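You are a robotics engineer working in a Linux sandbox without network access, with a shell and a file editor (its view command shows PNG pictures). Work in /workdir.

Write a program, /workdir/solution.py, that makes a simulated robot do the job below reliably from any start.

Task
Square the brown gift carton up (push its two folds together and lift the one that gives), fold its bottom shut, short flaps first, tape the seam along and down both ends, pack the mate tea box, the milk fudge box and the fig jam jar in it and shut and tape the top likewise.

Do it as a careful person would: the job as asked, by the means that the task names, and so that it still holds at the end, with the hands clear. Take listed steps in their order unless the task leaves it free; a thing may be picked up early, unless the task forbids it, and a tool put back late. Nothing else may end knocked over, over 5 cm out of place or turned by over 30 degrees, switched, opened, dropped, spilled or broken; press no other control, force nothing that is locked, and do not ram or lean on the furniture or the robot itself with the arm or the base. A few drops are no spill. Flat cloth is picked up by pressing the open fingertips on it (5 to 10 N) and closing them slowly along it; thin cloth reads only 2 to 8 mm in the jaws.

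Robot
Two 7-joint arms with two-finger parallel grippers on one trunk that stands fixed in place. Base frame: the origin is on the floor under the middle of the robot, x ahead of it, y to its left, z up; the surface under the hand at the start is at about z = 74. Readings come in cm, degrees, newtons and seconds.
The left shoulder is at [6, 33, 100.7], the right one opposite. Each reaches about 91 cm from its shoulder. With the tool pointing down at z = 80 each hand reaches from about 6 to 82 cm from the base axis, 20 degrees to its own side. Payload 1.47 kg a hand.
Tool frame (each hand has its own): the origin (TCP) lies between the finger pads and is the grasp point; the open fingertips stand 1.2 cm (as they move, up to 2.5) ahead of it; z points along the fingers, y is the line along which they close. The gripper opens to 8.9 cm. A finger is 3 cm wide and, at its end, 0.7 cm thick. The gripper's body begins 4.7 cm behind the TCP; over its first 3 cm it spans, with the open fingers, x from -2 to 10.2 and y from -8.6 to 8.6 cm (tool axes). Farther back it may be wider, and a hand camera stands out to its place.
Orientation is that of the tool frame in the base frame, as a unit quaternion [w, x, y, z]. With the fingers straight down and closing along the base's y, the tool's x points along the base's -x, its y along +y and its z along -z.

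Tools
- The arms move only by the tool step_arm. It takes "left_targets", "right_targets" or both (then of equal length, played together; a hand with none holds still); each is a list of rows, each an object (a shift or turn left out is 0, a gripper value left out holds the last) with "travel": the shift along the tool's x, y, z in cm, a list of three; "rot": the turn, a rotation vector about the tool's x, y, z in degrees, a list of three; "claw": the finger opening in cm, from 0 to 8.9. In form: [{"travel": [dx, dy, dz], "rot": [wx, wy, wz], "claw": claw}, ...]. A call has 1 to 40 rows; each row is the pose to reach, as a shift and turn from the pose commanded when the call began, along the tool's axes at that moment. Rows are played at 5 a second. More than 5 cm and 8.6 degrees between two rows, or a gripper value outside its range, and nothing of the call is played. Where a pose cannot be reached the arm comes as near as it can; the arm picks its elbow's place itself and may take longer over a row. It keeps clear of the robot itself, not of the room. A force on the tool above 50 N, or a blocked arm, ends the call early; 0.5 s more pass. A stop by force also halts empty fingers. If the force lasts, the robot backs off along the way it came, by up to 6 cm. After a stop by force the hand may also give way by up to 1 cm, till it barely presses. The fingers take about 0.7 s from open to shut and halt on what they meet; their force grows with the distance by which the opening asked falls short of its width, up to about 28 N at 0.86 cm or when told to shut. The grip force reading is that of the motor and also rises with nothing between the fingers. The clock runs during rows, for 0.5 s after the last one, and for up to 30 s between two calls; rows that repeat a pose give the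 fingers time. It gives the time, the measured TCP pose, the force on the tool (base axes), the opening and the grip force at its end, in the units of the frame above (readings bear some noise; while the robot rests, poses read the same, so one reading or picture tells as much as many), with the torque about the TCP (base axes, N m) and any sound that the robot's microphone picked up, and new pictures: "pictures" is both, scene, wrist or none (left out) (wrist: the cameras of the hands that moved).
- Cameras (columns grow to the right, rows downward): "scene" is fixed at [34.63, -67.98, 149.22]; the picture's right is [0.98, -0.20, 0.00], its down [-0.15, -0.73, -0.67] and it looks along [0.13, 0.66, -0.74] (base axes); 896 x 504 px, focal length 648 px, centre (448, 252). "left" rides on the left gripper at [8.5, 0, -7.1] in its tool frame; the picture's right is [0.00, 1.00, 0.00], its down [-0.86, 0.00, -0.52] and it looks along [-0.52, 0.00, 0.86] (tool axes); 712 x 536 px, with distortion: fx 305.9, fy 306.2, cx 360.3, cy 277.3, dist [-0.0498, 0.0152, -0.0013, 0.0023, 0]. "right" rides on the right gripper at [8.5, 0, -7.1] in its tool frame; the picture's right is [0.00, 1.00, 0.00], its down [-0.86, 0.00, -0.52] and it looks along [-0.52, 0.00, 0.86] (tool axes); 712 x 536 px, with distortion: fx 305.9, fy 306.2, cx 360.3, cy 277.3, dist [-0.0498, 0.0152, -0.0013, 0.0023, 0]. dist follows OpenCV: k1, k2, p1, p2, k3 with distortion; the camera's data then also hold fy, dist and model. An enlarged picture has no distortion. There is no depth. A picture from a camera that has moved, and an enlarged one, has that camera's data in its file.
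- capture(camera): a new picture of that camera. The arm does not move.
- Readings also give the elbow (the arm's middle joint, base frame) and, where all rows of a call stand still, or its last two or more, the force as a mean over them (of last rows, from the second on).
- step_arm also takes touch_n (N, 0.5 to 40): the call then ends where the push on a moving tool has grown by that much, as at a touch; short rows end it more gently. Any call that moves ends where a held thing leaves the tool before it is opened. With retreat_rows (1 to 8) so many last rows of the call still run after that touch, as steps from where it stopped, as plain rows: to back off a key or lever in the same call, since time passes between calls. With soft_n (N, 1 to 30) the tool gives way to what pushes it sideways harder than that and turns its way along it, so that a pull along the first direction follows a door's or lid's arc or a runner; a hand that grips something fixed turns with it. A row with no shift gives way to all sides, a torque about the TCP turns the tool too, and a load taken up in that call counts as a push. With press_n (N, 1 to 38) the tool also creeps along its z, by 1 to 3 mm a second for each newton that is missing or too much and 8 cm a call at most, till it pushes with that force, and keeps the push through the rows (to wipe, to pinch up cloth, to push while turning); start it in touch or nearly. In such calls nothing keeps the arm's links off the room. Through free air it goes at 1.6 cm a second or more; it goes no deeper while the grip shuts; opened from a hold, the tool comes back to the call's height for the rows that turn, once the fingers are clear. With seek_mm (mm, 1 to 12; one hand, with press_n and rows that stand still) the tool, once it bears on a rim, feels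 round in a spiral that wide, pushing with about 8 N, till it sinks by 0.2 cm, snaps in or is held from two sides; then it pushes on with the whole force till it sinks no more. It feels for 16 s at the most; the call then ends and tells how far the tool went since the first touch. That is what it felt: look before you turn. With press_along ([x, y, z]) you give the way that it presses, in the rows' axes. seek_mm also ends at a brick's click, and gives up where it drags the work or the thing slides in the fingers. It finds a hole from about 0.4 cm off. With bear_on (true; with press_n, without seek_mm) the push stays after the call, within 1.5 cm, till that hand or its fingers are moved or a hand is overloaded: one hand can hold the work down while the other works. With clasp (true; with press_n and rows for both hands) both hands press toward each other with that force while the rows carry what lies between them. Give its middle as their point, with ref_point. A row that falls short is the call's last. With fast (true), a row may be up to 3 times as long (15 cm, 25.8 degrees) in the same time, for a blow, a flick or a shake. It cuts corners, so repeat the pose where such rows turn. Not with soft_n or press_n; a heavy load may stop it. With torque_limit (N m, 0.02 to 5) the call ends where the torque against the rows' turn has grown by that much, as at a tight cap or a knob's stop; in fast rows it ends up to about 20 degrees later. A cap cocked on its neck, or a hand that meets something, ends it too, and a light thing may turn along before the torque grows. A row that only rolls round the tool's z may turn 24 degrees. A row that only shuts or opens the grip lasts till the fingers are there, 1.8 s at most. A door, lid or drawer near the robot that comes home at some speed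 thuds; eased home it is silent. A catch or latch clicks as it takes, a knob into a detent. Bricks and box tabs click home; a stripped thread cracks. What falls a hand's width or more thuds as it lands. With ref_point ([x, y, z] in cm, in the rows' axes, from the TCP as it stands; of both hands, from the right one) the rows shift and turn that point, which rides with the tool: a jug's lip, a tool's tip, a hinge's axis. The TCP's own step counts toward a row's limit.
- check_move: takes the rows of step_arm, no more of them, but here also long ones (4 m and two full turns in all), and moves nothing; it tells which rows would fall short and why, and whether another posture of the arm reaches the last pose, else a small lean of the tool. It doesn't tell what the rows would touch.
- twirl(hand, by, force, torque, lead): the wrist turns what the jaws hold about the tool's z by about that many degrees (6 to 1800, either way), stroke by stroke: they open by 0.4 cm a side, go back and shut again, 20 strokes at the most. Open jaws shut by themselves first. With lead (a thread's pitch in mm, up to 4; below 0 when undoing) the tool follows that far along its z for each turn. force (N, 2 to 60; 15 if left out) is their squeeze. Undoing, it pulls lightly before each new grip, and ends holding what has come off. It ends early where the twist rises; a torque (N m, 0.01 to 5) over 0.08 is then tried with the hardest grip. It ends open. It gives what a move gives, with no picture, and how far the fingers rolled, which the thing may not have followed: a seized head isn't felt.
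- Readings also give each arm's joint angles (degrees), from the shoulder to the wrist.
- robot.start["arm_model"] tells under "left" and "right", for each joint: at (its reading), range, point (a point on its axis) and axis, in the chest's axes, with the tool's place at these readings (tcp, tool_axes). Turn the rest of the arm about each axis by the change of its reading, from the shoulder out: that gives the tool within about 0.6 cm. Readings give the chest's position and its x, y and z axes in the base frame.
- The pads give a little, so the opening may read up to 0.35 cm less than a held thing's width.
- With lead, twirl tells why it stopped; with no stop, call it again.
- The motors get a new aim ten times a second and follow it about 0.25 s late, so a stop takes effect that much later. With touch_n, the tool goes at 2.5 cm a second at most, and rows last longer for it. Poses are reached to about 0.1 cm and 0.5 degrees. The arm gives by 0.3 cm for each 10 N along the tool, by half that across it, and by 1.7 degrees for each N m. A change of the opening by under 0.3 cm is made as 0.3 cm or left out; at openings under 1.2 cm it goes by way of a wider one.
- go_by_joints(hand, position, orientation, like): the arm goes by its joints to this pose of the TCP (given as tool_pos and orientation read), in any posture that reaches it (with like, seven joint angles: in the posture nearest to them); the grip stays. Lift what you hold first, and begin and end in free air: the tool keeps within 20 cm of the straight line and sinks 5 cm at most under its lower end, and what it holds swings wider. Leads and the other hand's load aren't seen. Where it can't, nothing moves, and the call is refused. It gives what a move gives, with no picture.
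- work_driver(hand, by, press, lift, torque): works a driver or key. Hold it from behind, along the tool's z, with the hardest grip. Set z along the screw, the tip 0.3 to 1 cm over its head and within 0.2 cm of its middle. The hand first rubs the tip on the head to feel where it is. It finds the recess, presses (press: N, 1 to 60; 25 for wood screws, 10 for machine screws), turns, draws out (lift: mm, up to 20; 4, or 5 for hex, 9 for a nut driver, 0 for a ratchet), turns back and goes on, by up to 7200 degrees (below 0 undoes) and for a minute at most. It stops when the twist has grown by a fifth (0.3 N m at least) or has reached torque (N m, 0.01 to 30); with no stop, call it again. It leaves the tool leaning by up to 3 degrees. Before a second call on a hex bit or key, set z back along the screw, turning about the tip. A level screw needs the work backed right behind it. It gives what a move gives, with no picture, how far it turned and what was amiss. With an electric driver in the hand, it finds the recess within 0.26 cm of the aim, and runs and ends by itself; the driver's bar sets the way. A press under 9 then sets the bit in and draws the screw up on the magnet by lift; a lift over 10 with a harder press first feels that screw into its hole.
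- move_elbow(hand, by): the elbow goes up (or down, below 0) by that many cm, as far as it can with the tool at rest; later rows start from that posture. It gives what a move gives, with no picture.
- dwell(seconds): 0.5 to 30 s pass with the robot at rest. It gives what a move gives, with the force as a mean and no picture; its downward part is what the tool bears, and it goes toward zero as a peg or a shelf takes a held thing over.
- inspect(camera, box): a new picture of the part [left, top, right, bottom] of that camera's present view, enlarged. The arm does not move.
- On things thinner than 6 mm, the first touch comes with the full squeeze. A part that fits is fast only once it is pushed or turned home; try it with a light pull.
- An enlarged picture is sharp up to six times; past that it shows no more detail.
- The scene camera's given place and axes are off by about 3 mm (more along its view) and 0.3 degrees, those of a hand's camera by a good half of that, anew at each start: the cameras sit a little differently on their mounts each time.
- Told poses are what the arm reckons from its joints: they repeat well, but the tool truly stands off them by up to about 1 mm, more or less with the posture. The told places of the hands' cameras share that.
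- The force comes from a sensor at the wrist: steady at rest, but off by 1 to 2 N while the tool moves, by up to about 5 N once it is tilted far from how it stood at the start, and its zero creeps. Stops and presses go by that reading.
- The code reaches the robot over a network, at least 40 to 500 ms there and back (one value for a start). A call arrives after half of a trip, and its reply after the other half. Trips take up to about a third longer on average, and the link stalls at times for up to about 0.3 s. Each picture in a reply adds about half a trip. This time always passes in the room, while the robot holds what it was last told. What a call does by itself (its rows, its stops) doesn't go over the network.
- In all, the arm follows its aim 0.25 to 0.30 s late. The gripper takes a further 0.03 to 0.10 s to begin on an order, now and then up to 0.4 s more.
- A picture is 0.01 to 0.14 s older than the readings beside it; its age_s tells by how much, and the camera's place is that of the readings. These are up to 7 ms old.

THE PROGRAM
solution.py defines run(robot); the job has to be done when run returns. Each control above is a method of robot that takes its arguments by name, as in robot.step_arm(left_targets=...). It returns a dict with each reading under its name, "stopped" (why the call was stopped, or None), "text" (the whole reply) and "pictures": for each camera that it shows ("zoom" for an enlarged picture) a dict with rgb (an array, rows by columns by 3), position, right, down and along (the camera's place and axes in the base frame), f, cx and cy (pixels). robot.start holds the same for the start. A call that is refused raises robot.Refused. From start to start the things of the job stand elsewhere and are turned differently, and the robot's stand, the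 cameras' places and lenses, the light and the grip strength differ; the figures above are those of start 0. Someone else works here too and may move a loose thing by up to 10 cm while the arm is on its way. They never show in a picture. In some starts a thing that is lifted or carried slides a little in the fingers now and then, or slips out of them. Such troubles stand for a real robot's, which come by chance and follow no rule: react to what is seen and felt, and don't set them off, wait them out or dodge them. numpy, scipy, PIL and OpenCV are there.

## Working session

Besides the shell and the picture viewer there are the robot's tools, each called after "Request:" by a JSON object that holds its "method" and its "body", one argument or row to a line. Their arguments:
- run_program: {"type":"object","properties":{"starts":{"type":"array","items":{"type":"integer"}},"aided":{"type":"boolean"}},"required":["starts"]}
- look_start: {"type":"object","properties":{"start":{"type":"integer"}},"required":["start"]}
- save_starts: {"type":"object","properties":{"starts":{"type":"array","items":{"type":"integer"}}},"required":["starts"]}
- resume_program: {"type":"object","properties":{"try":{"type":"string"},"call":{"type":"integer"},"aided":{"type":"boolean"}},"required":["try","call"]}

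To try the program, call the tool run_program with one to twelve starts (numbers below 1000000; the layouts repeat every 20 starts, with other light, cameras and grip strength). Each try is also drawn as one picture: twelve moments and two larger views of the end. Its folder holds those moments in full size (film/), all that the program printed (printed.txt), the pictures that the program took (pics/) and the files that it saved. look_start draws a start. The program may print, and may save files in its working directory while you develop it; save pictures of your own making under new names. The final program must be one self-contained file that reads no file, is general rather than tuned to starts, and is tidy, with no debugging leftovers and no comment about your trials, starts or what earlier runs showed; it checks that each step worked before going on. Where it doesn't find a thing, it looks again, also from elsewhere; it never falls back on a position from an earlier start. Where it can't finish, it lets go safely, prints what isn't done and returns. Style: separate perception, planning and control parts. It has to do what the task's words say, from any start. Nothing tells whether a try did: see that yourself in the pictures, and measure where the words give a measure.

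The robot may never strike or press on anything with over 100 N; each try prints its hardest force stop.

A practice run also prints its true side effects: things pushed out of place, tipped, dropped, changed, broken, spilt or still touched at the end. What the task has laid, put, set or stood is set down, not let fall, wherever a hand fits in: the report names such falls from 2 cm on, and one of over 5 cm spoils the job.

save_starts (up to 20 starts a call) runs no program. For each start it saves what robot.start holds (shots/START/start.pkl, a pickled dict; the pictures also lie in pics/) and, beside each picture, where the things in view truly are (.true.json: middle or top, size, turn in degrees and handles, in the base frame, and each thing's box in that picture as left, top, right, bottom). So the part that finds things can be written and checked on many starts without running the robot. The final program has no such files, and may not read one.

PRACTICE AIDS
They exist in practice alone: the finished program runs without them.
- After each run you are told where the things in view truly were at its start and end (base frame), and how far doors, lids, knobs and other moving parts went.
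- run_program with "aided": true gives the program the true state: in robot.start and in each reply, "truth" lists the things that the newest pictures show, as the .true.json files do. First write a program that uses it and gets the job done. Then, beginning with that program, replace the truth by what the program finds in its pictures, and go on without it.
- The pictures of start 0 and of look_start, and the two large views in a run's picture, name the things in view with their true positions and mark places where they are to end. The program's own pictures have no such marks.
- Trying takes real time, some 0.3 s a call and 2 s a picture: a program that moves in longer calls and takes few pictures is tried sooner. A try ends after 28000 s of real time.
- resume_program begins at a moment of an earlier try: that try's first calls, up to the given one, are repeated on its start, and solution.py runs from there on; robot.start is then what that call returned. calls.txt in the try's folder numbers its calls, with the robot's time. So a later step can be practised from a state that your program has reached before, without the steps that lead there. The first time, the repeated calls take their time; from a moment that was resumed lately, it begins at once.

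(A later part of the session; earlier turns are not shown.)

```bash
cd /workdir && cat src/2_plan.py
```

```text
# ======================================================================================
# Planning: postures of the arms
# ======================================================================================
HAND_OUTLINE = np.array([[0, 0, 2.5], [0, 8.6, -6.7], [0, -8.6, -6.7], [11, 0, -8], [0, 0, -28]])


class Chain:
    """Kinematics of one arm, for many postures at once."""

    def __init__(self, start, hand):
        model = start["arm_model"][hand]
        chest = np.array(start["chest position"])
        self.zero = np.radians(model["at"])
        self.limits = np.radians(model["range"]).T
        self.points = np.array(model["point"]) + chest
        self.axes = np.array([unit(axis) for axis in model["axis"]])
        self.tcp = np.array(model["tcp"]) + chest
        self.tool = Rotation.from_matrix(np.array(model["tool_axes"]).T).as_matrix()
        low, high = [-60, -70, -170, 20, -170, -80, -170], [170, 100, 170, 170, 170, 170, 170]
        self.seeds = np.radians(np.random.default_rng(1).uniform(low, high, (200, 7)))

    def forward(self, q):
        """TCP place and orientation, and a point on each joint's axis with that axis."""
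        R, t = np.tile(np.eye(3), (len(q), 1, 1)), np.zeros((len(q), 3))
        points, axes = [], []
        for point, axis, angle in zip(self.points, self.axes, (q - self.zero).T):
            points.append(R @ point + t)
            axes.append(R @ axis)
            K, angle = np.cross(np.eye(3), axis), angle[:, None, None]
            R = R @ (np.eye(3) + np.sin(angle) * K + (1 - np.cos(angle)) * (K @ K))
            t = points[-1] - R @ point
        return R @ self.tcp + t, R @ self.tool, np.stack(points, 1), np.stack(axes, 1)

    def solve(self, pose, q, rounds):
        """Damped least squares from each q: postures, their misses, joints and Jacobians."""
        for left_over in range(rounds, -1, -1):
            p, R, points, axes = self.forward(q)
            twist = Rotation.from_matrix(pose.R @ R.transpose(0, 2, 1)).as_rotvec()
            error = np.hstack([(pose.p - p) / 30, twist])
            miss = 30 * np.linalg.norm(error, axis=1)
            J = np.concatenate([np.cross(axes, p[:, None] - points) / 30, axes], 2)
            if not left_over or miss.max() < 0.02:
                return q, miss, points, J
            damped = J.transpose(0, 2, 1) @ J + 5e-4 * np.eye(6)
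            step = (J @ np.linalg.solve(damped, error[..., None]))[..., 0]
            step *= 0.4 / np.maximum(0.4, np.abs(step).max(1))[:, None]
            q = np.clip(q + step, *self.limits)

    def aloft(self, pose, height):
        """The pose raised to a height, with the wrist at an easy distance from the shoulder."""
        pose = pose.moved(Z * max(0, TABLE + height - pose.p[2]))
        out = (pose.p - 24.7 * pose.R[:, 2] - self.points[1]) * [1, 1, 0]
        reach = np.linalg.norm(out)
        return pose.moved(out * (np.clip(reach, 27, 45) / reach - 1))

    def dip(self, now, goals):
        """How far the hand sinks toward the things on each joint move."""
        lows = []
        for k in np.linspace(0, 1, 9):
            p, R, _, _ = self.forward(now + k * (goals - now))
            cloud = p[:, None] + HAND_OUTLINE @ R.transpose(0, 2, 1)
            off_table = (cloud[..., 0] > 70) | (np.abs(cloud[..., 1]) > 55)
            lows.append((cloud[..., 2] - 6 * off_table).min(1))
        return np.maximum(np.min([lows[0], lows[-1]], 0).clip(None, TABLE + 31) - np.min(lows, 0), 0)

    def postures(self, path, now, seeds=200):
        """Unlike postures to begin a path in, each with its score, the best first."""
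        q, miss, _, _ = self.solve(path[0], np.vstack([now, self.seeds[:seeds]]), 50)
        first = q = q[miss < 0.1]
        if not len(q):
            return []
        worst = np.inf
        for pose in densified(path, 8, 15):
            q, miss, points, J = self.solve(pose, q, 6)
            arm = points[:, 2:6]
            to_limit = np.degrees(np.minimum(q - self.limits[0], self.limits[1] - q).min(1))
            sticks_out = np.minimum(arm[..., 1] - 46, 122 - arm[..., 2]).max(1)
            worst = np.minimum(worst, [
                1.5 * np.minimum(to_limit - 30, 0),
                2 * np.minimum(arm[..., 2].min(1) - TABLE - 20, 0),
                0.4 * (points[:, 3, 2] - 130),
                100 * np.minimum(np.linalg.svd(J, compute_uv=False)[:, -1] - 0.25, 0),
                np.minimum(np.degrees(q[:, 5]) + 15, 0),
                -4 * np.maximum(sticks_out, 0),
                -0.06 * np.degrees(np.abs(q[:, [0, 2, 4]] - [1, 0, 0]).sum(1)),
                -300 * (miss > 0.2)])
        way = np.degrees(np.abs(first - now)) @ [1, 1, 1, 1, 0.5, 0.5, 0.2]
        dip = self.dip(now, first)
        scores = worst.sum(0) - 0.02 * way - 6 * dip
        chosen = []
        for index in np.argsort(-scores):
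            if scores[index] > -250 and all(np.abs(first[index] - other).max() > 0.5 for _, other in chosen):
                chosen.append((scores[index], first[index]))
                if len(chosen) == 1: self.note = "%s dip%.0f %s %s" % (worst[:, index].round(), dip[index], np.degrees(first[index]).round(), np.degrees(q[index]).round())  #D
        return chosen


def between(a, b, count):
    """Even steps from pose a to pose b."""
    twist = Rotation.from_matrix(a.R.T @ b.R).as_rotvec()
    return [Pose(a.p + (b.p - a.p) * k, a.R @ Rotation.from_rotvec(twist * k).as_matrix(), b.claw)
            for k in np.arange(1, count + 1) / count]


def steps_needed(a, b, step, twist):
    angle = np.degrees(Rotation.from_matrix(a.R.T @ b.R).magnitude())
    return max(1, int(np.ceil(np.linalg.norm(b.p - a.p) / step)), int(np.ceil(angle / twist)))


def densified(path, step, twist):
    poses = [path[0]]
    for a, b in zip(path, path[1:]):
        poses += between(a, b, steps_needed(a, b, step, twist))
    return poses


def per_hand(moments):
    """From a list of {hand: pose} to {hand: list of poses}."""
    return {hand: [moment[hand] for moment in moments] for hand in moments[0]}


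# ======================================================================================
# Planning: poses of the hands
# ======================================================================================
def tip_length(gap):
    """How far the fingertips stand ahead of the TCP."""
    return 1.2 + 1.3 * np.sqrt(max(0.0, 1 - (gap / OPEN) ** 2))


def tip_at(point, R):
    """The pose that puts the lowest edge of the shut fingertips on a point."""
    return Pose(point - tip_length(0) * R[:, 2] + 0.7 * np.sign(R[2, 1]) * R[:, 1], R, 0)


def camera_pose(position, target, side=Y):
    """The pose that puts a hand's camera at a place, facing a point, its right toward a side."""
    forward = unit(target - position)
    right = unit(side - forward * (forward @ side))
    R = Rotation.from_matrix(np.column_stack([right, np.cross(forward, right), forward]) @ CAMERA_AXES)
    return Pose(position - R.apply(CAMERA_AT), R.as_matrix(), OPEN)


def watch_pose(site, hand, nearer=0):
    """Out of the other arm's way, with the carton and this hand's end of it in view."""
    side = SIDE[hand]
    return camera_pose(site.at(side * (30 - nearer), -12, 50), site.at(side * (8 - nearer), 14))


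def peek_pose(x, y):
    """Straight down on a place, with the hand on the robot's side of its camera."""
    return camera_pose(np.array([x, y, TABLE + 40]), np.array([x - 3, y - 3, TABLE]), -Y)


def overhead_pose(x, y):
    return camera_pose(np.array([x - 14, y, TABLE + 46]), np.array([x + 4, y, TABLE]))


def choose_site(near, far, right, left):
    """As near the best site as the table's edge and the things around allow."""
    x = max(min(SITE.x, far - 17.5), near + 10.5)
    return Spot(np.clip(x, 37, 50), np.clip((right + left) / 2 + 2, -21, -15), SITE.yaw)


class Opening:
    """Fingertip poses that shear the flat carton open while its lower long wall stays down."""

    def __init__(self, spot, angle, spare=0.0):
        self.along, self.R = spot.along, tool_axes(-Z, -spot.across)
        self.left, self.right = (spot.at(along, 0, tip_length(0) + 0.1) - self.drift(angle)
                                 for along in (12.9 + spare, -29.7 - spare))

    def poses(self, angle, squeeze, furthest=0):
        furthest = max(angle, furthest)
        return {"left": self.prop(furthest, squeeze), "right": self.lift(angle, squeeze, furthest)}

    def drift(self, angle):
        """The carton slides to the right as it opens, which makes room for the left hand."""
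        return -0.7 * SHORT * (1 - cos(min(angle, 90))) * self.along

    def prop(self, angle, squeeze):
        """The left finger stays at the left fold, leans clear of the wall, and leaves past 90."""
        held = min(angle, 90)
        lean = np.clip(0.9 * (held - 40), 0, None)
        R = turn(np.cross(self.along, Z), -lean) @ self.R
        climb = np.interp(held, [45, 85], [0, 2])
        tip = self.left - tip_length(0) * Z + self.drift(angle)
        tip = tip + (0.7 * sin(lean) + climb) * Z
        tip = tip - (squeeze + 0.7 * (1 - cos(lean)) + climb * cos(held) / sin(held)) * self.along
        tip = tip + np.clip(angle - 90, 0, 40) * (0.4 * self.along + 0.45 * Z)
        return Pose(tip - tip_length(0) * R[:, 2], R, 0)

    def lift(self, angle, squeeze, furthest):
        """The right finger carries the right fold along its arc."""
        sink = np.interp(angle, [2, 10, 80, 110], [0.6, 0.68, 0.7, 0.8]) if angle >= furthest else 0.5
        arc = (17 * (1 - cos(angle)) + squeeze) * self.along + (17 * sin(angle) - sink) * Z
        return Pose(self.right + self.drift(furthest) + arc, self.R, 0)


class Clasp(namedtuple("Clasp", "middle axis up half tilt gap clear")):
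    """Both hands' fingertips on two opposite walls. The axis points to the left hand; raised
    by `clear`, the fingers are over the carton."""

    def poses(self, out):
        poses = {}
        for hand, side in SIDE.items():
            R = tool_axes(-side * self.axis * cos(self.tilt) - self.up * sin(self.tilt), self.up)
            touch = self.middle + side * (self.half + out) * self.axis
            poses[hand] = Pose(touch - R @ [1.5, 0, tip_length(self.gap)], R, self.gap)
        return poses

    def raised(self, height):
        return self._replace(middle=self.middle + height * Z)


# A quarter roll away from the robot: the heights of the walls' middle before and after it,
# the clasped point (over that middle before and after it), the opening, the hands' first lean.
Roll = namedtuple("Roll", "before after over_before over_after gap lead")
STAND_UP = Roll(LYING, ON_FLAPS, 2.5, 0.0, OPEN, 45)
LAY_DOWN = Roll(ON_FLAPS, LYING, 1.0, 2.5, 4.0, 45)
SET_UPRIGHT = Roll(LYING, UPRIGHT, 3.5, 2.0, 4.0, 58)


def roll_clasp(roll, spot, angle):
    """The clasp on the end walls with the carton rolled by an angle, just on the table."""
    R = turn(spot.along, angle)
    height = roll.before * cos(angle) + roll.after * sin(angle)
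    middle = spot.at(up=height) + R @ (roll.over_before * Z - roll.over_after * spot.across)
    up = turn(spot.along, angle - roll.lead) @ Z
    return Clasp(middle, spot.along, up, LONG / 2, 33, roll.gap, 13)


def top_clasp(spot, top, heading, width):
    """The clasp from above that carries the carton or turns it on the table."""
    return Clasp(spot.at(up=top - 2.5), turn(Z, heading) @ X, Z, width / 2, 63, 7.0, 6)


def side_clasp(spot, top):
    """The clasp that carries the carton while its flaps stand up."""
    return Clasp(spot.at(up=top - 2.8), spot.along, Z, LONG / 2, 33, 7.0, 13)


def swivel_stroke(spot, site, top, by):
    """Clasps, on either pair of walls, that turn the shut carton by as much of an angle as they can."""
    quarters = np.floor((spot.yaw - (55 if by > 0 else 65)) / 90)
    heading, width = spot.yaw - 90 * quarters, SHORT if quarters % 2 else LONG
    return [top_clasp(spot, top, heading, width)] + [
        top_clasp(site, top, h, width) for h in sweep(heading, np.clip(heading + by, 60, 150), 7)]


def short_flap_pose(spot, top, hand, angle):
    """A fingertip on the outer face of that hand's short flap, folded in by an angle."""
    inward = -SIDE[hand] * spot.along
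    lean = np.interp(angle, [0, 90], [55, 35])
    R = tool_axes(inward * sin(lean) - Z * cos(lean), inward)
    normal = Z * sin(angle) - inward * cos(angle)
    tip = [[x, y, z] for x in (-1.5, 1.5) for y, z in ((0, 2.5), (0, 1.5))] @ R.T
    clear = 0.2 - ((tip - 2.5 * R[:, 2]) @ normal).min()
    crease = spot.at(up=top - 0.4) - LONG / 2 * inward
    point = crease + 6.3 * (inward * sin(angle) + Z * cos(angle)) + clear * normal
    return Pose(point - 2.5 * R[:, 2], R, 0)


def both_short_flaps_pose(spot, top):
    """The open right hand with a fingertip on each short flap, leaning off the near flap."""
    R = tool_axes(-Z * cos(25) - spot.across * sin(25), -spot.across)
    return Pose(spot.at(0, -1.5, top + 0.06) - tip_length(OPEN) * R[:, 2], R, OPEN)


def long_flap_pose(spot, top, hand, angle, press=0.45, radius=FLAP, back=0.0):
    """A fingertip on a long flap: the left hand's on the near one, the right's on the far one."""
    side = SIDE[hand]
    along, lean = (9.5, 35) if hand == "left" else (-5.0, 30)
    R = tool_axes(-Z * cos(lean) - side * spot.along * sin(lean), -spot.across)
    across = -side * (SHORT / 2 - radius * sin(angle) + back)
    return tip_at(spot.at(along, across, top + radius * cos(angle) + 0.18 * sin(angle) - press), R)


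def seam_pose(spot, top, press):
    """The left fingertip on the seam's left end, where it holds both flaps and the carton."""
    return long_flap_pose(spot, top, "left", 90, press, back=-0.25)


GUN_HULL = np.vstack([disc(5.3, -2.9, 2.9), disc(1.3, -2.9, 2.9) + GUN_ROLLER,
                      block((-18.8,), (-3.8, -1.6), (-1.6, 1.6))])


def gun_lying(spot, rest="flat"):
    return spot.pose().carrying(GUN_RESTS[rest])


def gun_on_seam(spot, along, up, lean):
    """The gun with its roller on the seam's line and its handle leaning left."""
    nose = -Z * cos(lean) - spot.along * sin(lean)
    blade = Z * sin(lean) - spot.along * cos(lean)
    G = np.column_stack([nose, blade, np.cross(nose, blade)])
    return Pose(spot.at(along, 0, up) - G @ GUN_ROLLER, G)


def gun_skimming(G, hold, place, gap=0.7):
    """The gun turned to G with the TCP over a place, and its lowest point just over the table."""
    hub = place - G @ hold.p
    return Pose(np.r_[hub[:2], TABLE + gap - (GUN_HULL @ G[2]).min()], G)


def gun_ferry(home, spot, top):
    """The gun's way to the carton. It stays just over the table till it hangs nose down."""
    start = gun_lying(home).carrying(GUN_HOLD).p
    end = np.array([np.clip(start[0] - 6, 36, 48), spot.y - 37, 0])
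    way = [gun_skimming(turn(Z, home.yaw * (1 - angle / 180)) @ turn(X - Z, -angle), GUN_HOLD,
                        start + (end - start) * min(1, angle / 72)) for angle in range(0, 181, 12)]
    return way, [way[-1].moved((top - 2) * Z), gun_on_seam(spot, -18, top + 8, -25)]


def holding(hold, poses):
    """The TCP's poses for those of a thing that it holds."""
    return [pose.carrying(hold) for pose in poses]


def gun_topples(spot, rest):
    """Ways of a fingertip across the top of the roll that tip the gun onto its side plate."""
    gun = gun_lying(spot, rest)
    return [[Pose(gun.p + off * gun.R[:, 2] + up * Z, tool_axes(-Z, camera), 0)
             for off, up in ((7, 16), (7, 6.4), (-3.5, 6.4), (-3.5, 16))]
            for camera in (-spot.along, gun.R[:, 2])]


def gun_shifts(spot, rest, home, site):
    """Ways of the hand that take the lying gun from above, turn it clear of the carton and lay it home."""
    by = (home.yaw - spot.yaw + 180) % 360 - 180
    turning = [Spot(44, site.y - 35, spot.yaw + by * k) for k in (0, 0.5, 1) if abs(by) > 25]
    along, left, up = (-8.7, -2.7, 3.5) if rest == "flat" else (-12, 2.7, 3.0)
    holds = [Pose(np.array([along, left, up]), tool_axes(-Z, camera)) for camera in (X, -X)]
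    places = [place.pose().moved(Z) for place in [spot, *turning, home]]
    return [holding(hold, [spot.pose(), *places, home.pose()]) for hold in holds]


def gun_righting(spot):
    """The hand's way that takes the overturned gun and rolls it onto the rim of its roll."""
    hold = Pose(np.array([-12, -2.7, -1.0]), tool_axes(X + Z, X))
    grasp = gun_lying(spot, "upside down").carrying(hold)
    way = [gun_skimming(turn(Z, spot.yaw) @ turn(Y, 30 * min(1, 1.5 * k)) @ turn(X, 180 + 95 * k),
                        hold, grasp.p) for k in np.linspace(0, 1, 9)]
    return [grasp] + holding(hold, way)


def grasp_axes(heading, lean):
    """Fingers down, with the camera toward a heading and the wrist leaning that way."""
    toward = turn(Z, heading) @ X
    return tool_axes(-Z * cos(lean) - toward * sin(lean), toward)


# How each good is gripped (TCP height, lean), and its way in the carton: along, across,
# height of its foot, and the camera's heading from the seam's.
Stow = namedtuple("Stow", "grip lean way")
STOWS = {
    "tea box": Stow(3.1, 13, [(-2.6, 0.0, 13, 0), (-2.6, 0.0, 2.6, 0), (-5.7, 0.0, 2.6, 0)]),
    "fudge box": Stow(3.0, 8, [(4.2, -0.6, 13, 213), (4.2, -0.6, 6.4, 213), (5.9, -0.1, 6.4, 213),
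                               (5.9, -0.1, 2.6, 213)]),
    "jam jar": Stow(4.6, 15, [(-1.2, -1.3, 13, 325), (-1.2, -1.3, 6.4, 325), (0.5, -3.3, 6.4, 308),
                              (1.5, -4.9, 6.4, 288), (2.2, -5.1, 6.4, 270), (2.2, -5.1, 2.6, 270)]),
}


def stow_path(name, spot):
    """Over the flaps the hand leans toward its shoulder, which lengthens its reach."""
    stow = STOWS[name]
    path = [Pose(spot.at(along, across, up + stow.grip), grasp_axes(spot.yaw + heading, stow.lean))
            for along, across, up, heading in stow.way]
    return [Pose(path[0].p + 8.5 * Z, turn(-X - Y, 9) @ path[0].R)] + path


def clearance(pose, gap, obstacles):
    """How far the hand stays from blocks given as spot, length, width and height."""
    hand = np.vstack(finger_pieces(pose, gap) + [pose.p + HAND_OUTLINE[3:4] @ pose.R.T,
                                                 pose.p - 5.4 * pose.R[:, 0] - 8 * pose.R[:, 2]])
    gaps = [3.0]
    for spot, length, width, height in obstacles:
        offset = hand - spot.at()
        gaps.append(np.max([np.abs(offset @ spot.along) - length / 2,
                            np.abs(offset @ spot.across) - width / 2, offset[:, 2] - height], 0).min())
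    return min(gaps)


def good_grasp(name, good, heading):
    stow = STOWS[name]
    return Pose(good.at(up=stow.grip), grasp_axes(heading, stow.lean))


def good_ferry(chain, name, good, heading, spot, turning):
    """From a good's place up, and round in one sense or the other, to over the carton."""
    stow, entry = STOWS[name], stow_path(name, spot)[0]
    grasp = good_grasp(name, good, heading)
    high = chain.aloft(grasp, entry.p[2] - TABLE + 1)
    by = turning * ((turning * (spot.yaw + stow.way[0][3] - heading)) % 360)
    middle = chain.aloft(Pose((high.p + entry.p) / 2, turn(Z, by) @ grasp.R), 0).p
    round_about = [Pose(high.p + (middle - high.p) * k, turn(Z, by * k) @ grasp.R) for k in (1 / 3, 2 / 3, 1)]
    return [grasp.moved(8 * Z), high] + round_about + [entry]


def plan_pick(chain, now, name, good, spot, obstacles):
    """Headings of the camera and senses of turning for a good's way, the best first."""
    headings = range(0, 360, 30) if name == "jam jar" else (good.yaw, good.yaw + 180)
    plans = []
    for heading in headings:
        grasp = good_grasp(name, good, heading)
        room = clearance(grasp, GOODS[name][1] + 2.6, obstacles)
        for turning in (1, -1):
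            path = [chain.aloft(grasp, 39), grasp] + good_ferry(chain, name, good, heading, spot, turning)
            postures = chain.postures(path + stow_path(name, spot)[1:3], now, seeds=25)
            if postures:
                plans.append((postures[0][0] + 25 * min(room, 1.5), heading - good.yaw, turning))
    if VERBOSE: trace("   picks", np.round(sorted(plans, reverse=True)[:3]).tolist())  #D
    return [plan[1:] for plan in sorted(plans, reverse=True)]
```

```bash
cd /workdir && cat src/3_control.py dev/shim.py; cat mk.sh logs.sh dev/ed.py dev/off.py dev/pics.py
```

```text
# ======================================================================================
# Control
# ======================================================================================
class Rig:
    """Both arms: keeps the commanded poses and plays poses as rows."""

    def __init__(self, robot):
        self.robot, self.reply = robot, robot.start
        self.chains = {hand: Chain(robot.start, hand) for hand in HANDS}
        self.aim = {hand: self.pose(hand) for hand in HANDS}

    def pose(self, hand):
        w, x, y, z = self.reply[hand + "_orientation"]
        return Pose(np.array(self.reply[hand + "_tool_pos"], float),
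                    Rotation.from_quat([x, y, z, w]).as_matrix())

    def force(self, hand):
        return np.array(self.reply[hand + "_contact_force"], float)

    def gap(self, hand):
        return self.reply[hand + "_finger_gap"]

    def joints(self, hand):
        return np.radians(self.reply[hand + "_joint angles"])

    def settle(self, *hands):
        """In free air the commanded pose is the measured one."""
        for hand in hands:
            self.aim[hand] = self.pose(hand)

    def move(self, step=4.0, twist=8.0, hold=0, touch=None, **paths):
        """Play a pose or a list of poses for each hand. Tells whether a touch ended it."""
        paths = {hand: path if isinstance(path, list) else [path] for hand, path in paths.items()}
        rows = {hand: [self.aim[hand]] for hand in paths}
        for index in range(max(map(len, paths.values()))):
            goals = {hand: path[min(index, len(path) - 1)] for hand, path in paths.items()}
            count = max(steps_needed(rows[hand][-1], goals[hand], step, twist) for hand in paths)
            for hand in paths:
                rows[hand] += between(rows[hand][-1], goals[hand], count)
        rows = {hand: poses[1:] + poses[-1:] * hold for hand, poses in rows.items()}
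        for first in range(0, max(map(len, rows.values())), 40):
            if self._play({hand: poses[first:first + 40] for hand, poses in rows.items()}, touch):
                return True
        return False

    def _play(self, rows, touch):
        order = {hand + "_targets": self._rows(hand, poses) for hand, poses in rows.items()}
        if touch:
            order["touch_n"] = touch
        self.reply = self.robot.step_arm(**order)
        stopped = self.reply["stopped"]
        if stopped:
            self.settle(*HANDS)
            if touch and "as much as was asked" in stopped:
                return True
            raise Trouble("a move was stopped: " + stopped)
        self.aim.update({hand: poses[-1] for hand, poses in rows.items()})
        for hand in rows:
            give = np.linalg.norm(self.force(hand))
            if steps_needed(self.aim[hand], self.pose(hand), 1.5 + 0.12 * give, 5 + 0.4 * give) > 1:
                trace("   short", hand, self.aim[hand].p, self.pose(hand).p, [self.reply[h + "_joint angles"] for h in rows], [l for l in self.reply["text"].split("\n") if l.split(":")[0] not in self.reply])  #D
                self.settle(*rows)
                raise FellShort("a hand fell short of its pose")
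        return False

    def _rows(self, hand, poses):
        """Poses as rows from the commanded one, with turns that run on past half a turn."""
        aim, rows, last = self.aim[hand], [], np.zeros(3)
        for pose in poses:
            rot = Rotation.from_matrix(aim.R.T @ pose.R).as_rotvec(degrees=True)
            if np.linalg.norm(rot - last) > 180 and np.linalg.norm(rot) > 20:
                rot = rot - 360 * unit(rot)
            rows.append({"travel": (aim.R.T @ (pose.p - aim.p)).tolist(), "rot": rot.tolist()})
            if pose.claw is not None:
                rows[-1]["claw"] = float(pose.claw)
            last = rot
        return rows

    def shift(self, by, *hands, **options):
        return self.move(**{hand: self.aim[hand].moved(by) for hand in hands}, **options)

    def grip(self, hand, claw):
        self.move(hold=3, **{hand: self.aim[hand].opened(claw)})

    def bear_down(self, hand, force):
        """Press straight down, and keep pressing while the other hand works."""
        self.reply = self.robot.step_arm(**{hand + "_targets": [{"travel": [0, 0, 0]}] * 10},
                                         press_n=force, press_along=(-self.aim[hand].R[2]).tolist(),
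                                         bear_on=True)
        self.settle(hand)

    def wait(self, seconds):
        self.reply = self.robot.dwell(seconds=seconds)

    def swing(self, hand, path):
        """Go to a path's first pose in a posture that can follow the path, high over the table."""
        chain = self.chains[hand]
        with suppress(FellShort):
            self.move(**{hand: chain.aloft(self.aim[hand], 39)})
        entry = chain.aloft(path[0], 39)
        x, y, z, w = Rotation.from_matrix(entry.R).as_quat()
        tried = []
        for _ in range(4):
            options = [q for _, q in chain.postures([entry] + path, self.joints(hand))
                       if all(np.abs(q - other).max() > 0.4 for other in tried)]
            if not options:
                break
            tried.append(options[0])
            if VERBOSE: trace("   plan", hand[0], chain.note)  #D
            try:
                self.reply = self.robot.go_by_joints(
                    hand=hand, position=entry.p.tolist(), orientation=[w, x, y, z],
                    like=np.degrees(options[0]).tolist())
            except self.robot.Refused as e:  #D
                trace("   refused", e)  #D
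                continue  #D
            except self.robot.Refused:
                continue
            self.settle(hand)
            if VERBOSE and np.abs(np.degrees(self.joints(hand) - options[0])).max() > 15: trace("   swung", hand, np.degrees(self.joints(hand)).round(), np.degrees(options[0]).round())  #D
            if self.reply["stopped"]:
                raise Trouble("a swing was stopped: " + self.reply["stopped"])
            if self.can_follow(hand, path):
                self.move(**{hand: path[0]})
                return
        if not self.can_follow(hand, [entry] + path):
            raise Trouble(f"the {hand} arm cannot reach what it has to")
        self.move(**{hand: [entry, path[0]]})

    def easiest(self, hand, paths):
        """The one of some paths that suits the arm best."""
        chain = self.chains[hand]
        return max(paths, key=lambda path: max([-999] + [
            score for score, _ in chain.postures([chain.aloft(path[0], 39)] + path, self.joints(hand), 60)]))

    def can_follow(self, hand, path):
        rows = self._rows(hand, [pose.opened(None) for pose in path])
        reply = self.robot.check_move(**{hand + "_targets": rows})
        if "every row is in reach" not in reply["text"]: trace("   check", hand, reply["text"][:300])  #D
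        return "every row is in reach" in reply["text"]

    def rise(self, height, *hands):
        """Straight up to a height over the table."""
        lifts = {hand: self.aim[hand].moved(Z * max(0, TABLE + height - self.aim[hand].p[2]))
                 for hand in hands}
        self.move(**lifts)
        self.settle(*hands)

    def post(self, **poses):
        """Send hands to poses high over the table, unless they are there."""
        for hand, pose in poses.items():
            if steps_needed(self.aim[hand], pose, 0.5, 2) > 1 or self.gap(hand) < OPEN - 0.5:
                self.swing(hand, [pose])
                self.move(hold=2, **{hand: pose})

    def views(self, *hands):
        """New pictures from those hands' cameras."""
        views = []
        for hand in hands:
            other = HANDS[hand == "left"]
            picture = self.robot.capture(camera=hand)["pictures"][hand]
            joints = self.chains[other].forward(self.joints(other)[None])[2][0]
            views.append(View(picture, finger_pieces(self.pose(hand), self.gap(hand)),
                              arm_balls(self.pose(other), joints)))
            keep(self, hand)  #D
        return views

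    def squeeze(self, poses, axis, out, least, force):
        """Bring both hands in from poses(out) till they press with a force: out and force."""
        zero = self.force("left") - self.force("right")
        pressed = 0.0
        while pressed < force:
            out -= np.clip(0.035 * (force + 3 - pressed), 0.12, 0.45)
            if out < least:
                raise Trouble("nothing is between the hands")
            self.move(step=0.25, hold=1, **poses(out))
            pressed = (self.force("left") - self.force("right") - zero) @ axis / 2
        trace("   squeezed %.2f %.1f" % (out, pressed))  #D
        return out, pressed

np.set_printoptions(precision=2, suppress=True, linewidth=170, legacy='1.25')
_log=open('log.txt','w')
def trace(*a):
    _log.write(' '.join(str(x) for x in a)+'\n'); _log.flush()
def truth(rep):
    t=rep.get('truth') or []
    if isinstance(t,dict): t=t['things']
    return {x['name'].replace('brown gift carton','c').strip():x for x in t}
def angles(T):
    o=[]
    for n,k in (('right wall','RW'),('back wall','BW'),('left wall','LW'),('left bottom flap','lb'),('right bottom flap','rb'),('front bottom flap','fb'),('back bottom flap','bb'),('left top flap','lt'),('right top flap','rt'),('front top flap','ft'),('back top flap','bt')):
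        if 'c '+n in T: o.append('%s%.0f'%(k,T['c '+n]['now']))
    c=T.get('c')
    return ' '.join(o)+(' | %s y%s t%s'%(c['centre'],c['yaw'],c['tilt']) if c else '')
TMAX=2600;PICS=0;VERBOSE=0;FIRST=0;LAST=99;CALLS=[0];PUSH=[];TR={};LASTCAP=[None];NK=[0];SITE0=None
import pickle,os,time
def state(rig,tag):
    T={}
    if not(VERBOSE or 'TROUBLE' in tag): return
    for cam in('scene','right','left')[:3 if 'TROUBLE' in tag else PICS]: T.update(truth(rig.robot.capture(camera=cam)))
    trace(tag,'t%.0f call %d'%(rig.reply['time'],CALLS[0]),*['%s F%s g%.2f'%(h[0].upper(),rig.force(h).round(1),rig.gap(h)) for h in HANDS],angles(T))
class Rigged:
    def __init__(s,r): s.moved=1; s.r=r; s.start=r.start; s.Refused=r.Refused
    def __getattr__(s,n):
        def f(**k):
            CALLS[0]+=1; rep=getattr(s.r,n)(**k)
            if rep.get('time',0)>TMAX: raise SystemError('time cap')
            if n=='capture':
                if s.moved: TR.clear()
                LASTCAP[0]=rep; TR.update(truth(rep))
            s.moved=n!='capture'
            return rep
        return f
def rigged(robot):
    if 'arm_model' not in robot.start: robot.start.update(MODEL)
    return Rigged(robot)
def keep(rig,hand):
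    rep=dict(LASTCAP[0]); p=dict(rep['pictures'][hand]); p['rgb']=cv2.imencode('.png',np.ascontiguousarray(p['rgb']))[1]
    rep.update(rig.reply); rep['truth']=LASTCAP[0].get('truth'); rep['pictures']={hand:p}; rep['hand']=hand; NK[0]+=1
    with open('looks%02d.pkl'%(NK[0]//30),'ab') as f: pickle.dump(rep,f)
def report(name,found,scores):
    sp,extra=found if isinstance(found,tuple) else (found,'')
    e=''; T=TR
    if sp is not None:
        if 'carton' in name and 'c' in T:
            c=T['c']; t=Spot(*c['centre'][:2],c['yaw'])
            if c['tilt']>45: t=min((Spot(*t.at(0,k*8.7)[:2],t.yaw) for k in(1,-1)),key=sp.distance)
            elif c['centre'][2]>80 and 'c back wall' in T: t=Spot(*T['c back wall']['centre'][:2],t.yaw)
            e='%.2f %.2f %.1f '%(sp.x-t.x,sp.y-t.y,(sp.yaw-t.yaw+90)%180-90)+' '.join(a for a in angles(T).split('|')[0].split() if int(a[2:]) not in(-1,0,1,89,90,91))
        for k,t in T.items():
            if ' '.join(name.replace('close ','').split()[:2]) in k and 'carton' not in name:
                t=Spot(*t['centre'][:2],t['yaw'])
                if 'gun' in k: t=Spot(*t.at(3.5,-1 if T[k]['tilt']<45 else 1 if T[k]['tilt']>135 else 0)[:2],t.yaw)
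                e='%.2f %.2f %.1f tilt %d z%.1f'%(sp.x-t.x,sp.y-t.y,(sp.yaw-t.yaw+90)%180-90,T[k]['tilt'],T[k]['centre'][2])
    trace('   #%d'%NK[0],name,sp,np.round(extra) if len(np.ravel(extra)) and not isinstance(extra,str) else '',np.round(scores,2),'err',e)
MODEL={'arm_model': {'left': {'at': [34.63, -28.21, -15.73, 122.04, -7.38, 85.31, -158.67], 'range': [[-175.0, 175.0], [-116.0, 118.0], [-175.0, 175.0], [-3.0, 181.0], [-175.0, 175.0], [-95.0, 178.0], [-175.0, 175.0]], 'point': [[6.0, 33.0, 0.0], [6.0, 33.0, 0.0], [-5.39, 40.87, 25.82], [-0.92, 39.51, 28.21], [31.83, 27.81, 33.07], [31.83, 27.81, 33.07], [38.91, 25.05, 23.37]], 'axis': [[0.0, 0.0, -1.0], [0.5683, 0.8228, 0.0], [0.3889, -0.2686, -0.8812], [0.3504, 0.9278, -0.1282], [-0.9286, 0.362, 0.0818], [0.3632, 0.9317, -0.0002], [0.0001, 0.0001, 1.0]], 'slides': [False, False, False, False, False, False, False], 'tcp': [38.91, 25.05, 8.39], 'tool_axes': [[-1.0, -0.0006, 0.0001], [-0.0006, 1.0, -0.0002], [-0.0001, -0.0001, -1.0]]}, 'right': {'at': [59.58, -24.57, -21.45, 119.23, -8.81, 83.87, -139.25], 'range': [[-175.0, 175.0], [-116.0, 118.0], [-175.0, 175.0], [-3.0, 181.0], [-175.0, 175.0], [-95.0, 178.0], [-175.0, 175.0]], 'point': [[6.0, -33.0, 0.0], [6.0, -33.0, 0.0], [-0.17, -43.51, 26.65], [3.74, -40.65, 28.68], [30.89, -18.73, 32.65], [30.89, -18.73, 32.65], [36.64, -13.76, 22.96]], 'axis': [[0.0, 0.0, 1.0], [-0.8624, 0.5063, 0.0], [-0.2105, -0.3586, 0.9094], [-0.6342, 0.7581, 0.1521], [0.752, 0.6505, -0.1063], [-0.6542, 0.7563, -0.0002], [0.0005, 0.0001, -1.0]], 'slides': [False, False, False, False, False, False, False], 'tcp': [36.65, -13.76, 7.98], 'tool_axes': [[-1.0, -0.0018, -0.0005], [-0.0018, 1.0, 0.0001], [0.0005, 0.0001, -1.0]]}}, 'chest position': [0.01, 0.01, 100.7]}
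# usage: sh mk.sh "VERBOSE=1;FIRST=3;SITE=Spot(..)"   (dev build)
cd /workdir; (cat src/*.py dev/shim.py; echo "$1") > solution.py; python3 -m py_compile solution.py
#!/bin/bash
# usage: logs.sh [run number] : logs of all starts of a run
n=${1:-$(ls -d /workdir/runs/* | tail -1 | sed -E 's/.*\/([0-9]+)_.*/\1/')}
for d in /workdir/runs/$(printf %03d $((10#$n)))_*; do echo "## $d"; cat $d/log.txt | sed -E 's/ [lrfb][bt]-?0\b//g; s/ +/ /g; s/\[ /[/g'; done
import os; os.chdir('/workdir')
def sub(p,a,b,n=1):
    s=open(p).read(); assert s.count(a)==n,(p,a,s.count(a)); open(p,'w').write(s.replace(a,b))
def cut(p,a,b,new):
    s=open(p).read(); i=s.index(a); j=s.index(b,i); open(p,'w').write(s[:i]+new+s[j:])
P='src/2_plan.py'; J='src/4_job.py'; C='src/3_control.py'; S='src/1_see.py'; H='src/0_head.py'
import sys,os,glob
os.chdir('/workdir/v')
src=''.join(open(f).read() for f in sorted(glob.glob('/workdir/src/*.py')))+open('/workdir/dev/shim.py').read()
exec(compile(src,'src','exec'))
CH={h:Chain(MODEL,h) for h in HANDS}
Q0={h:np.radians(MODEL['arm_model'][h]['at']) for h in HANDS}
def best(h,path,now=None):
    c=CH[h]; r=c.postures([c.aloft(path[0],39)]+path,Q0[h] if now is None else now)
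    return (round(r[0][0]),c.note) if r else None
exec(open('/workdir/dev/off.py').read())
import json,pickle
from PIL import Image
def rep_pose(rep,h):
    w,x,y,z=rep[h+'_orientation']; return Pose(np.array(rep[h+'_tool_pos'],float),Rotation.from_quat([x,y,z,w]).as_matrix())
def mkview(rep,h,pic=None):
    o='left' if h=='right' else 'right'
    J=CH[o].forward(np.radians([rep[o+'_joint angles']]))[2][0]
    return View(pic or rep['pictures'][h],finger_pieces(rep_pose(rep,h),rep[h+'_finger_gap']),arm_balls(rep_pose(rep,o),J))
def shot(s):
    d=pickle.load(open('/workdir/shots/%d/start.pkl'%s,'rb')); T={}
    for f in glob.glob('/workdir/shots/%d/**/*.true.json'%s,recursive=True):
        t=json.load(open(f)); T.update(truth({'truth':t}))
    return d,T
def fileview(path,gap=8.9):
    c=json.load(open(path+'.json')); c['rgb']=np.array(Image.open(path+'.png').convert('RGB'))
    C=np.column_stack([[0,1,0],unit([-.856,0,-.517]),unit([-.517,0,.856])]); R=np.column_stack([c['right'],c['down'],c['along']])@C.T
    return View(c,finger_pieces(Pose(c['position']-R@[8.5,0,-7.1],R),gap),[])
def tile(ims,cols,sc,out='/workdir/v/a.png'):
    ims=[cv2.resize(i,None,fx=sc,fy=sc,interpolation=cv2.INTER_AREA) for i in ims]; h=max(i.shape[0] for i in ims);w=max(i.shape[1] for i in ims)
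    W=np.zeros((h*((len(ims)+cols-1)//cols),w*min(cols,len(ims)),3),np.uint8)
    for k,i in enumerate(ims): W[k//cols*h:k//cols*h+i.shape[0],k%cols*w:k%cols*w+i.shape[1]]=i
    Image.fromarray(W).save(out)
def plain(v): return (v.rgb*115*np.where(v.clear,1,.45)[...,None]+np.where(v.clear,0,1)[...,None]*np.array([0,0,70])).clip(0,255).astype(np.uint8)
def draw(im,v,parts,col=(255,0,255)):
    for p in ([q for _,q in parts.parts] if hasattr(parts,'parts') else parts): cv2.polylines(im,[(cv2.convexHull(np.float32(v.project(p)))*16).astype(np.int32)],True,col,1,cv2.LINE_AA,4)
    return im
def err(sp,t,mod=180):
    if sp is None: return 'NONE'
    return '%5.2f %5.2f %5.1f'%(sp.x-t.x,sp.y-t.y,(sp.yaw-t.yaw+mod/2)%mod-mod/2)
NAMES={'tea box':'mate tea box','fudge box':'milk fudge box','jam jar':'fig jam jar'}
def looks(run,st='*'):
    d=sorted(glob.glob('/workdir/runs/%03d_start%s'%(run,st)))[0]; L=[None]
    for n in sorted(glob.glob(d+'/looks*.pkl')):
        with open(n,'rb') as f:
            while True:
                try: L.append(pickle.load(f))
                except EOFError: break
    return L
def lv(rep):
    h=rep['hand']; p=dict(rep['pictures'][h]); p['rgb']=cv2.imdecode(p['rgb'],1); return mkview(rep,h,p)
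def over(v,col,parts=None):
    im=plain(v); m=v.mask(col); im[m]=(im[m]*.5+np.array([0,120,0])).astype(np.uint8)
    return draw(im,v,parts or [])
```

```bash
cd /workdir && sed -n 1,340p src/4_job.py
```

```text
# ======================================================================================
# The job: single acts of the hands
# ======================================================================================
class Hands:
    """What the hands do at places that they are given."""

    def __init__(self, rig):
        self.rig = rig
        self.site = SITE
        self.holding_seam = False

    def withdraw(self, *hands):
        """Feel the way up and out from wherever a step broke off."""
        rig = self.rig
        rig.settle(*hands)
        for hand in hands:
            for way in (Z - 0.6 * rig.aim[hand].R[:, 2], Z, Z + SIDE[hand] * Y):
                try:
                    if rig.aim[hand].p[2] < TABLE + 30 and not rig.shift(5 * unit(way), hand, touch=12):
                        rig.move(touch=12, **{hand: rig.aim[hand].moved(Z * (TABLE + 30.5 - rig.aim[hand].p[2]))})
                except Trouble:
                    continue
        rig.settle(*hands)

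    # ---- squaring up ----------------------------------------------------------------
    def reach_folds(self, spot, angle):
        opening = Opening(spot, angle)
        preview = per_hand([opening.poses(angle, -1.3)] + [opening.poses(a, 0) for a in sweep(angle, 130, 22)])
        for hand, path in preview.items():
            self.rig.swing(hand, [path[0].moved(13 * Z)] + path)

    def square_up(self, spot, angle, force):
        """Push the folds together and lift the right one well past square, for it springs back."""
        rig, opening = self.rig, Opening(spot, angle)
        apart = opening.poses(angle, -1.3)
        rig.move(**{hand: pose.moved(6 * Z) for hand, pose in apart.items()})
        if rig.move(step=0.5, touch=8, **apart):
            raise Trouble("a finger came down on something")
        give = 0.3
        if angle < 15:
            out, pressed = rig.squeeze(lambda out: opening.poses(angle, -out), spot.along, 1.3, -3.0, force)
            give = 0.045 * pressed
            opening = Opening(spot, angle, out + give)

        def shear(start, end, **options):
            moments = [opening.poses(a, np.interp(max(a, start), [20, 35, 60], [give, 0.25, 0.1]), start)
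                       for a in [start, *sweep(start, end, 4)]]
            rig.move(hold=2, **per_hand(moments), **options)
            state(rig, "shear %d" % end)  #D

        shear(angle, max(angle, 20), step=2)
        shear(max(angle, 20), 124, step=2)
        shear(124, 130, step=0.3, touch=10)
        rig.wait(8)
        shear(130, 65, step=2)
        rig.shift(3 * Z - 3 * spot.along, "right")
        rig.rise(26, *HANDS)

    # ---- turning the carton over and round -------------------------------------------
    def take(self, clasp, force):
        """Close both hands on the carton from 3 cm off; tells how far in they had to go."""
        self.rig.move(**clasp.poses(3))
        self.rig.settle(*HANDS)
        self.rig.move(step=0.6, hold=1, **clasp.poses(1.0))
        return self.rig.squeeze(clasp.poses, clasp.axis, 1.0, -2.0, force)[0]

    def set_down(self, clasp, out):
        """Lower the clasped carton till the table bears it, and draw the hands off."""
        rig = self.rig
        rig.move(step=1, hold=1, **clasp.raised(0.7).poses(out))
        if not rig.move(step=0.12, touch=3, **clasp.raised(-1.5).poses(out)):
            raise Trouble("the carton did not meet the table")
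        trace("   set down", [(rig.aim[h].p - clasp.poses(out)[h].p).round(2) for h in HANDS], rig.force("left"), rig.force("right"))  #D
        self.unclasp(clasp.axis)

    def unclasp(self, axis):
        rig = self.rig
        for distance, step in ((1.0, 0.3), (2.5, 1.5)):
            rig.move(step=step, **{hand: rig.aim[hand].moved(side * distance * axis)
                                   for hand, side in SIDE.items()})
        rig.settle(*HANDS)

    def carry(self, clasps, force=8.5, lift=0.8):
        """Take the carton by the first clasp, lead it through the rest, and set it down."""
        rig, first, last = self.rig, clasps[0], clasps[-1]
        preview = per_hand([first.raised(first.clear).poses(4), first.poses(3)]
                           + [clasp.poses(0) for clasp in clasps[::2] + [last]]
                           + [last.poses(3.5), last.raised(last.clear).poses(3.5)])
        for hand in HANDS:
            rig.swing(hand, preview[hand])
        try:
            out = self.take(first, force)
            rig.move(step=2, twist=7, **per_hand([clasp.raised(lift).poses(out) for clasp in clasps]))
            state(rig, "conveyed")  #D
            self.set_down(last, out)
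        except Trouble:
            rig.shift(-lift * Z, *HANDS, step=0.2, touch=3)
            self.unclasp(unit(rig.aim["left"].p - rig.aim["right"].p))
            raise
        rig.shift(last.clear * Z, *HANDS)

    def roll(self, roll, spot):
        """Give the carton a quarter roll, and set it down at the site."""
        self.carry([roll_clasp(roll, spot, 0)] + [roll_clasp(roll, self.site, a) for a in sweep(0, 90, 7)],
                   force=7, lift=1.5)
        self.rig.move(**{hand: self.rig.aim[hand].moved(9 * Z + 3 * side * Y) for hand, side in SIDE.items()})

    # ---- shutting an end --------------------------------------------------------------
    def fold_short_flaps(self, spot, top):
        """Fold both well past level and hold them, so that they stay nearly shut."""
        rig = self.rig
        paths = {hand: [short_flap_pose(spot, top, hand, angle) for angle in sweep(-33, 120, 8)]
                 for hand in HANDS}
        for hand, path in paths.items():
            rig.swing(hand, [path[0].moved(10 * Z)] + path[::4])
        rig.move(**{hand: path[0] for hand, path in paths.items()})
        if rig.move(hold=2, touch=14, **paths):
            raise Trouble("a short flap does not fold")
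        state(rig, "shorts")  #D
        rig.wait(5)
        rig.move(**{hand: path[-2:-9:-1] for hand, path in paths.items()})
        rig.move(**{hand: rig.aim[hand].moved(10 * Z + 5 * side * spot.along)
                    for hand, side in SIDE.items()})
        state(rig, "shorts rest")  #D

    def fold_long_flaps(self, spot, top, upright):
        """Fold both by pressing on their edges; the left hand ends up holding the seam."""
        rig = self.rig

        def arc(hand, start, end, **options):
            return [long_flap_pose(spot, top, hand, a, **options) for a in sweep(start, end, 6)]

        def near(angle, press):
            return long_flap_pose(spot, top, "left", angle, press)

        def far(press):
            return long_flap_pose(spot, top, "right", 0, press)

        def fold(**path):
            if rig.move(hold=2, touch=22, **path):
                raise Trouble("a long flap does not fold")
            state(rig, "long")  #D

        shorts = both_short_flaps_pose(spot, top)
        rig.swing("left", [near(0, -6).moved(4 * spot.along)] + arc("left", 0, 90)[::3])
        rig.swing("right", [shorts.moved(13 * Z), shorts, far(-5)] + arc("right", 0, 90)[::3])
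        rig.move(left=near(0, -1))
        if upright:
            rig.move(right=shorts.moved(5 * Z))
            fold(right=shorts, step=1)
        rig.move(left=near(0, 0.45), step=0.3, hold=2)
        fold(left=arc("left", 0, 42))
        if upright:
            rig.move(right=[shorts.moved(2 * Z + spot.across), shorts.moved(12 * Z + 3 * spot.across)],
                     step=1.5)
        fold(left=arc("left", 42, 90))
        rig.wait(2)
        face = {"radius": 7.2, "back": 1.5}
        rig.move(left=arc("left", 90, 45) + [near(45, -0.6)] + [
            long_flap_pose(spot, top, "left", 45, press, **face) for press in (-1.5, 0)])
        fold(left=arc("left", 45, 90, **face))
        rig.move(right=[far(-5), far(-1)])
        rig.move(right=far(0.45), step=0.3, hold=2)
        fold(right=arc("right", 0, 90))
        rig.move(left=[rig.aim["left"].moved(2 * Z), seam_pose(spot, top, -1.5),
                       seam_pose(spot, top, 0.45)], step=0.7)
        self.bear_on_seam(top)
        rig.shift(3 * Z, "right", step=1.5)
        rig.shift(14 * Z - 14 * spot.along, "right")

    def hold_seam(self, spot, top):
        rig = self.rig
        rig.swing("left", [seam_pose(spot, top, -12), seam_pose(spot, top, 0)])
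        rig.move(left=seam_pose(spot, top, -1.5))
        rig.move(left=seam_pose(spot, top, 0.2), step=0.4)
        self.bear_on_seam(top)

    def bear_on_seam(self, top):
        self.rig.bear_down("left", 11)
        self.holding_seam = True
        state(self.rig, "held")  #D
        if abs(self.rig.aim["left"].p[2] - seam_pose(self.site, top, 0).p[2]) > 0.9:
            self.let_seam_go(top)
            raise Trouble("the flaps do not lie level under the finger")

    def let_seam_go(self, top):
        if self.holding_seam:
            self.holding_seam = False
            self.rig.shift(2 * Z, "left", step=0.5)
            self.rig.rise(top + 10, "left")

    # ---- taping -----------------------------------------------------------------------
    def reach_gun(self, home, spot, top):
        grasp = gun_lying(home).carrying(GUN_HOLD)
        raising, over = gun_ferry(home, spot, top)
        work = [gun_on_seam(spot, along, top + up, lean)
                for along, up, lean in ((-16, -5, -25), (-12, 1, -25), (5, 1, 0))]
        there = raising[::3] + over
        self.rig.swing("right", [grasp.moved(11 * Z).opened(6.5), grasp]
                       + holding(GUN_HOLD, there + work + there[::-1]))

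    def tape_half(self, home, spot, top):
        """Take the gun, tape half a seam, and lay the gun back."""
        rig, grasp = self.rig, gun_lying(home).carrying(GUN_HOLD)
        raising, over = gun_ferry(home, spot, top)
        rig.move(right=grasp.moved(6 * Z))
        if rig.move(right=grasp, step=1, touch=8):
            raise Trouble("the fingers came down on the tape gun")
        rig.grip("right", 0)
        first, _ = gun_seat(rig.views("right"), rig.pose("right"))

        def hold():
            self.expect_held("right", GUN_WIDTH, "tape gun")
            seat, score = gun_seat(rig.views("right"), rig.pose("right"))
            trace("   seat", (seat - first)[:3].round(1), round(score, 2))  #D
            return slid(GUN_HOLD, seat - first)

        def lead(way, hold):
            rig.move(right=holding(hold, way), step=2.5, twist=6, hold=1)

        try:
            self.expect_held("right", GUN_WIDTH, "tape gun")
            lead(raising + over, GUN_HOLD)
            self.roll_tape(spot, top, hold())
        finally:
            try:
                if rig.aim["right"].p[2] > TABLE + top + 5 and self.held("right", GUN_WIDTH):
                    rig.shift(2 * Z - 2 * Y, "right")
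                    lead(over[::-1], hold())
                    lead(raising[-1:], hold())
                if self.held("right", GUN_WIDTH):
                    turned = np.argmin([steps_needed(pose, rig.aim["right"], 99, 1)
                                        for pose in holding(GUN_HOLD, raising)])
                    lead(raising[turned::-1], hold())
                    rig.shift(-4 * Z, "right", step=0.15, touch=4)
                    trace("   laid back", (rig.aim["right"].p - grasp.p).round(2), rig.gap("right"))  #D
            finally:
                rig.grip("right", 6.5)
                rig.rise(12, "right")

    def topple_gun(self, spot, rest):
        path = self.rig.easiest("right", gun_topples(spot, rest))
        self.rig.swing("right", path)
        if self.rig.move(right=path[1:3], step=1, touch=10):
            raise Trouble("the tape gun does not tip over")
        self.rig.move(right=path[3])

    def relay(self, hand, name, width, path):
        """Grip a thing at a path's first pose, lead it along, and set it down at the last."""
        rig = self.rig
        rig.swing(hand, [path[0].moved(12 * Z).opened(min(width + 4, OPEN))] + path + [path[-1].moved(8 * Z)])
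        if rig.move(step=1, touch=8, **{hand: path[0]}):
            raise Trouble("the fingers came down on the " + name)
        try:
            rig.grip(hand, 0)
            self.expect_held(hand, width, name)
            rig.move(step=2.5, twist=6, hold=1, **{hand: path[1:-1] + [path[-1].moved(Z)]})
            rig.shift(-4 * Z, hand, step=0.15, touch=4)
            trace("   relaid", (rig.aim[hand].p - path[-1].p).round(2), rig.gap(hand))  #D
        finally:
            rig.grip(hand, min(width + 4, OPEN))
            rig.settle(hand)
            rig.shift(-7 * rig.aim[hand].R[:, 2], hand, step=1.5)

    def held(self, hand, width):
        return width - 0.42 < self.rig.gap(hand) < width + 0.7

    def expect_held(self, hand, width, name):
        if not self.held(hand, width):
            raise Trouble(f"the {name} is not in the hand")

    def lay_back(self, hand, way, width, claw):
        """Bring what a hand holds back along a way that ends 2 cm over its place, and let go."""
        rig = self.rig
        if rig.gap(hand) > width - 0.42:
            rig.move(step=2.5, twist=6, hold=1, **{hand: way[:-1] + [way[-1].moved(2 * Z)]})
            rig.move(step=0.2, touch=4, **{hand: way[-1].moved(-3 * Z)})
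            trace("   laid back", (rig.aim[hand].p - way[-1].p + 2 * Z).round(2), rig.gap(hand))  #D
        rig.grip(hand, claw)
        rig.rise(12, hand)

    def roll_tape(self, spot, top, hold):
        """Tape up the right end wall and along the seam to past its middle."""
        rig = self.rig
        wall, lean = -(LONG + BOARD) / 2, -25

        def roller(along, up, lean=lean):
            return gun_on_seam(spot, along, top + up, lean).carrying(hold)

        def find(goal, normal):
            """Feel for a surface; tells where the roller's axis is as it just touches."""
            rig.move(right=rig.aim["right"], hold=1)
            zero = rig.force("right")
            if not rig.move(right=goal, step=0.15, touch=2.5):
                raise Trouble("the roller did not meet the carton")
            gun = rig.pose("right").carrying(hold.inverse())
            axis = gun.p + gun.R @ GUN_ROLLER - spot.at(up=top)
            trace("   found", axis.round(2), rig.force("right") - zero)  #D
            return axis @ normal, zero

        rig.move(right=[roller(wall + 2.5, 6), roller(wall + 2.5, 2.8)])
        level, _ = find(roller(wall + 2.5, -0.5), Z)
        rig.shift(3 * Z, "right")
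        rig.settle("right")
        rig.move(right=[roller(wall - 4, 4), roller(wall - 4, -5.2), roller(wall - 2.6, -5.2)])
        face, zero = find(roller(wall + 0.5, -5.2), spot.along)
        rig.shift(-2 * spot.along, "right")
        rig.settle("right")
        press = 1.2
        for up in (-5.2, -5.2, -3.0, -0.6):
            rig.move(right=roller(face + press, up), step=0.35, hold=1)
            pushed = (zero - rig.force("right")) @ spot.along
            PUSH.append(round(pushed, 1))  #D
            press += np.clip((6.5 - pushed) / 8, -0.3, 0.3)
        edge = face + 1.35
        rig.move(step=0.3, right=[roller(edge - 0.9 * cos(a), level * sin(a)) for a in (20, 45, 70, 90)]
                 + [roller(edge + 0.7, level - 0.1)])
        sink = 0.7
        for along in np.r_[edge + 1.2, np.arange(edge + 1.4, 5, 2.0)]:
            rig.move(right=roller(along, level - sink, np.interp(along, [edge + 2, 2], [lean, 0])),
                     step=0.5, twist=2, hold=1)
            pushed = (rig.force("right") - zero) @ Z
            PUSH.append(round(pushed, 1))  #D
            sink += np.clip((8 - pushed) / 22, -0.25, 0.25)
        trace("   pushes", PUSH, rig.gap("right"), rig.force("left")); PUSH.clear()  #D
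        rig.shift(3 * Z, "right", step=1)
        rig.settle("right")

    # ---- packing ----------------------------------------------------------------------
    def reach_good(self, name, good, spot, plan):
        heading, turning = good.yaw + plan[0], plan[1]
        grasp = good_grasp(name, good, heading)
        ferry = good_ferry(self.rig.chains["left"], name, good, heading, spot, turning)
        self.rig.swing("left", [grasp.moved(9 * Z).opened(OPEN), grasp] + ferry + stow_path(name, spot))

    def pack(self, name, good, spot, plan):
        rig, width = self.rig, GOODS[name][1]
        heading, turning = good.yaw + plan[0], plan[1]
        grasp = good_grasp(name, good, heading)
```

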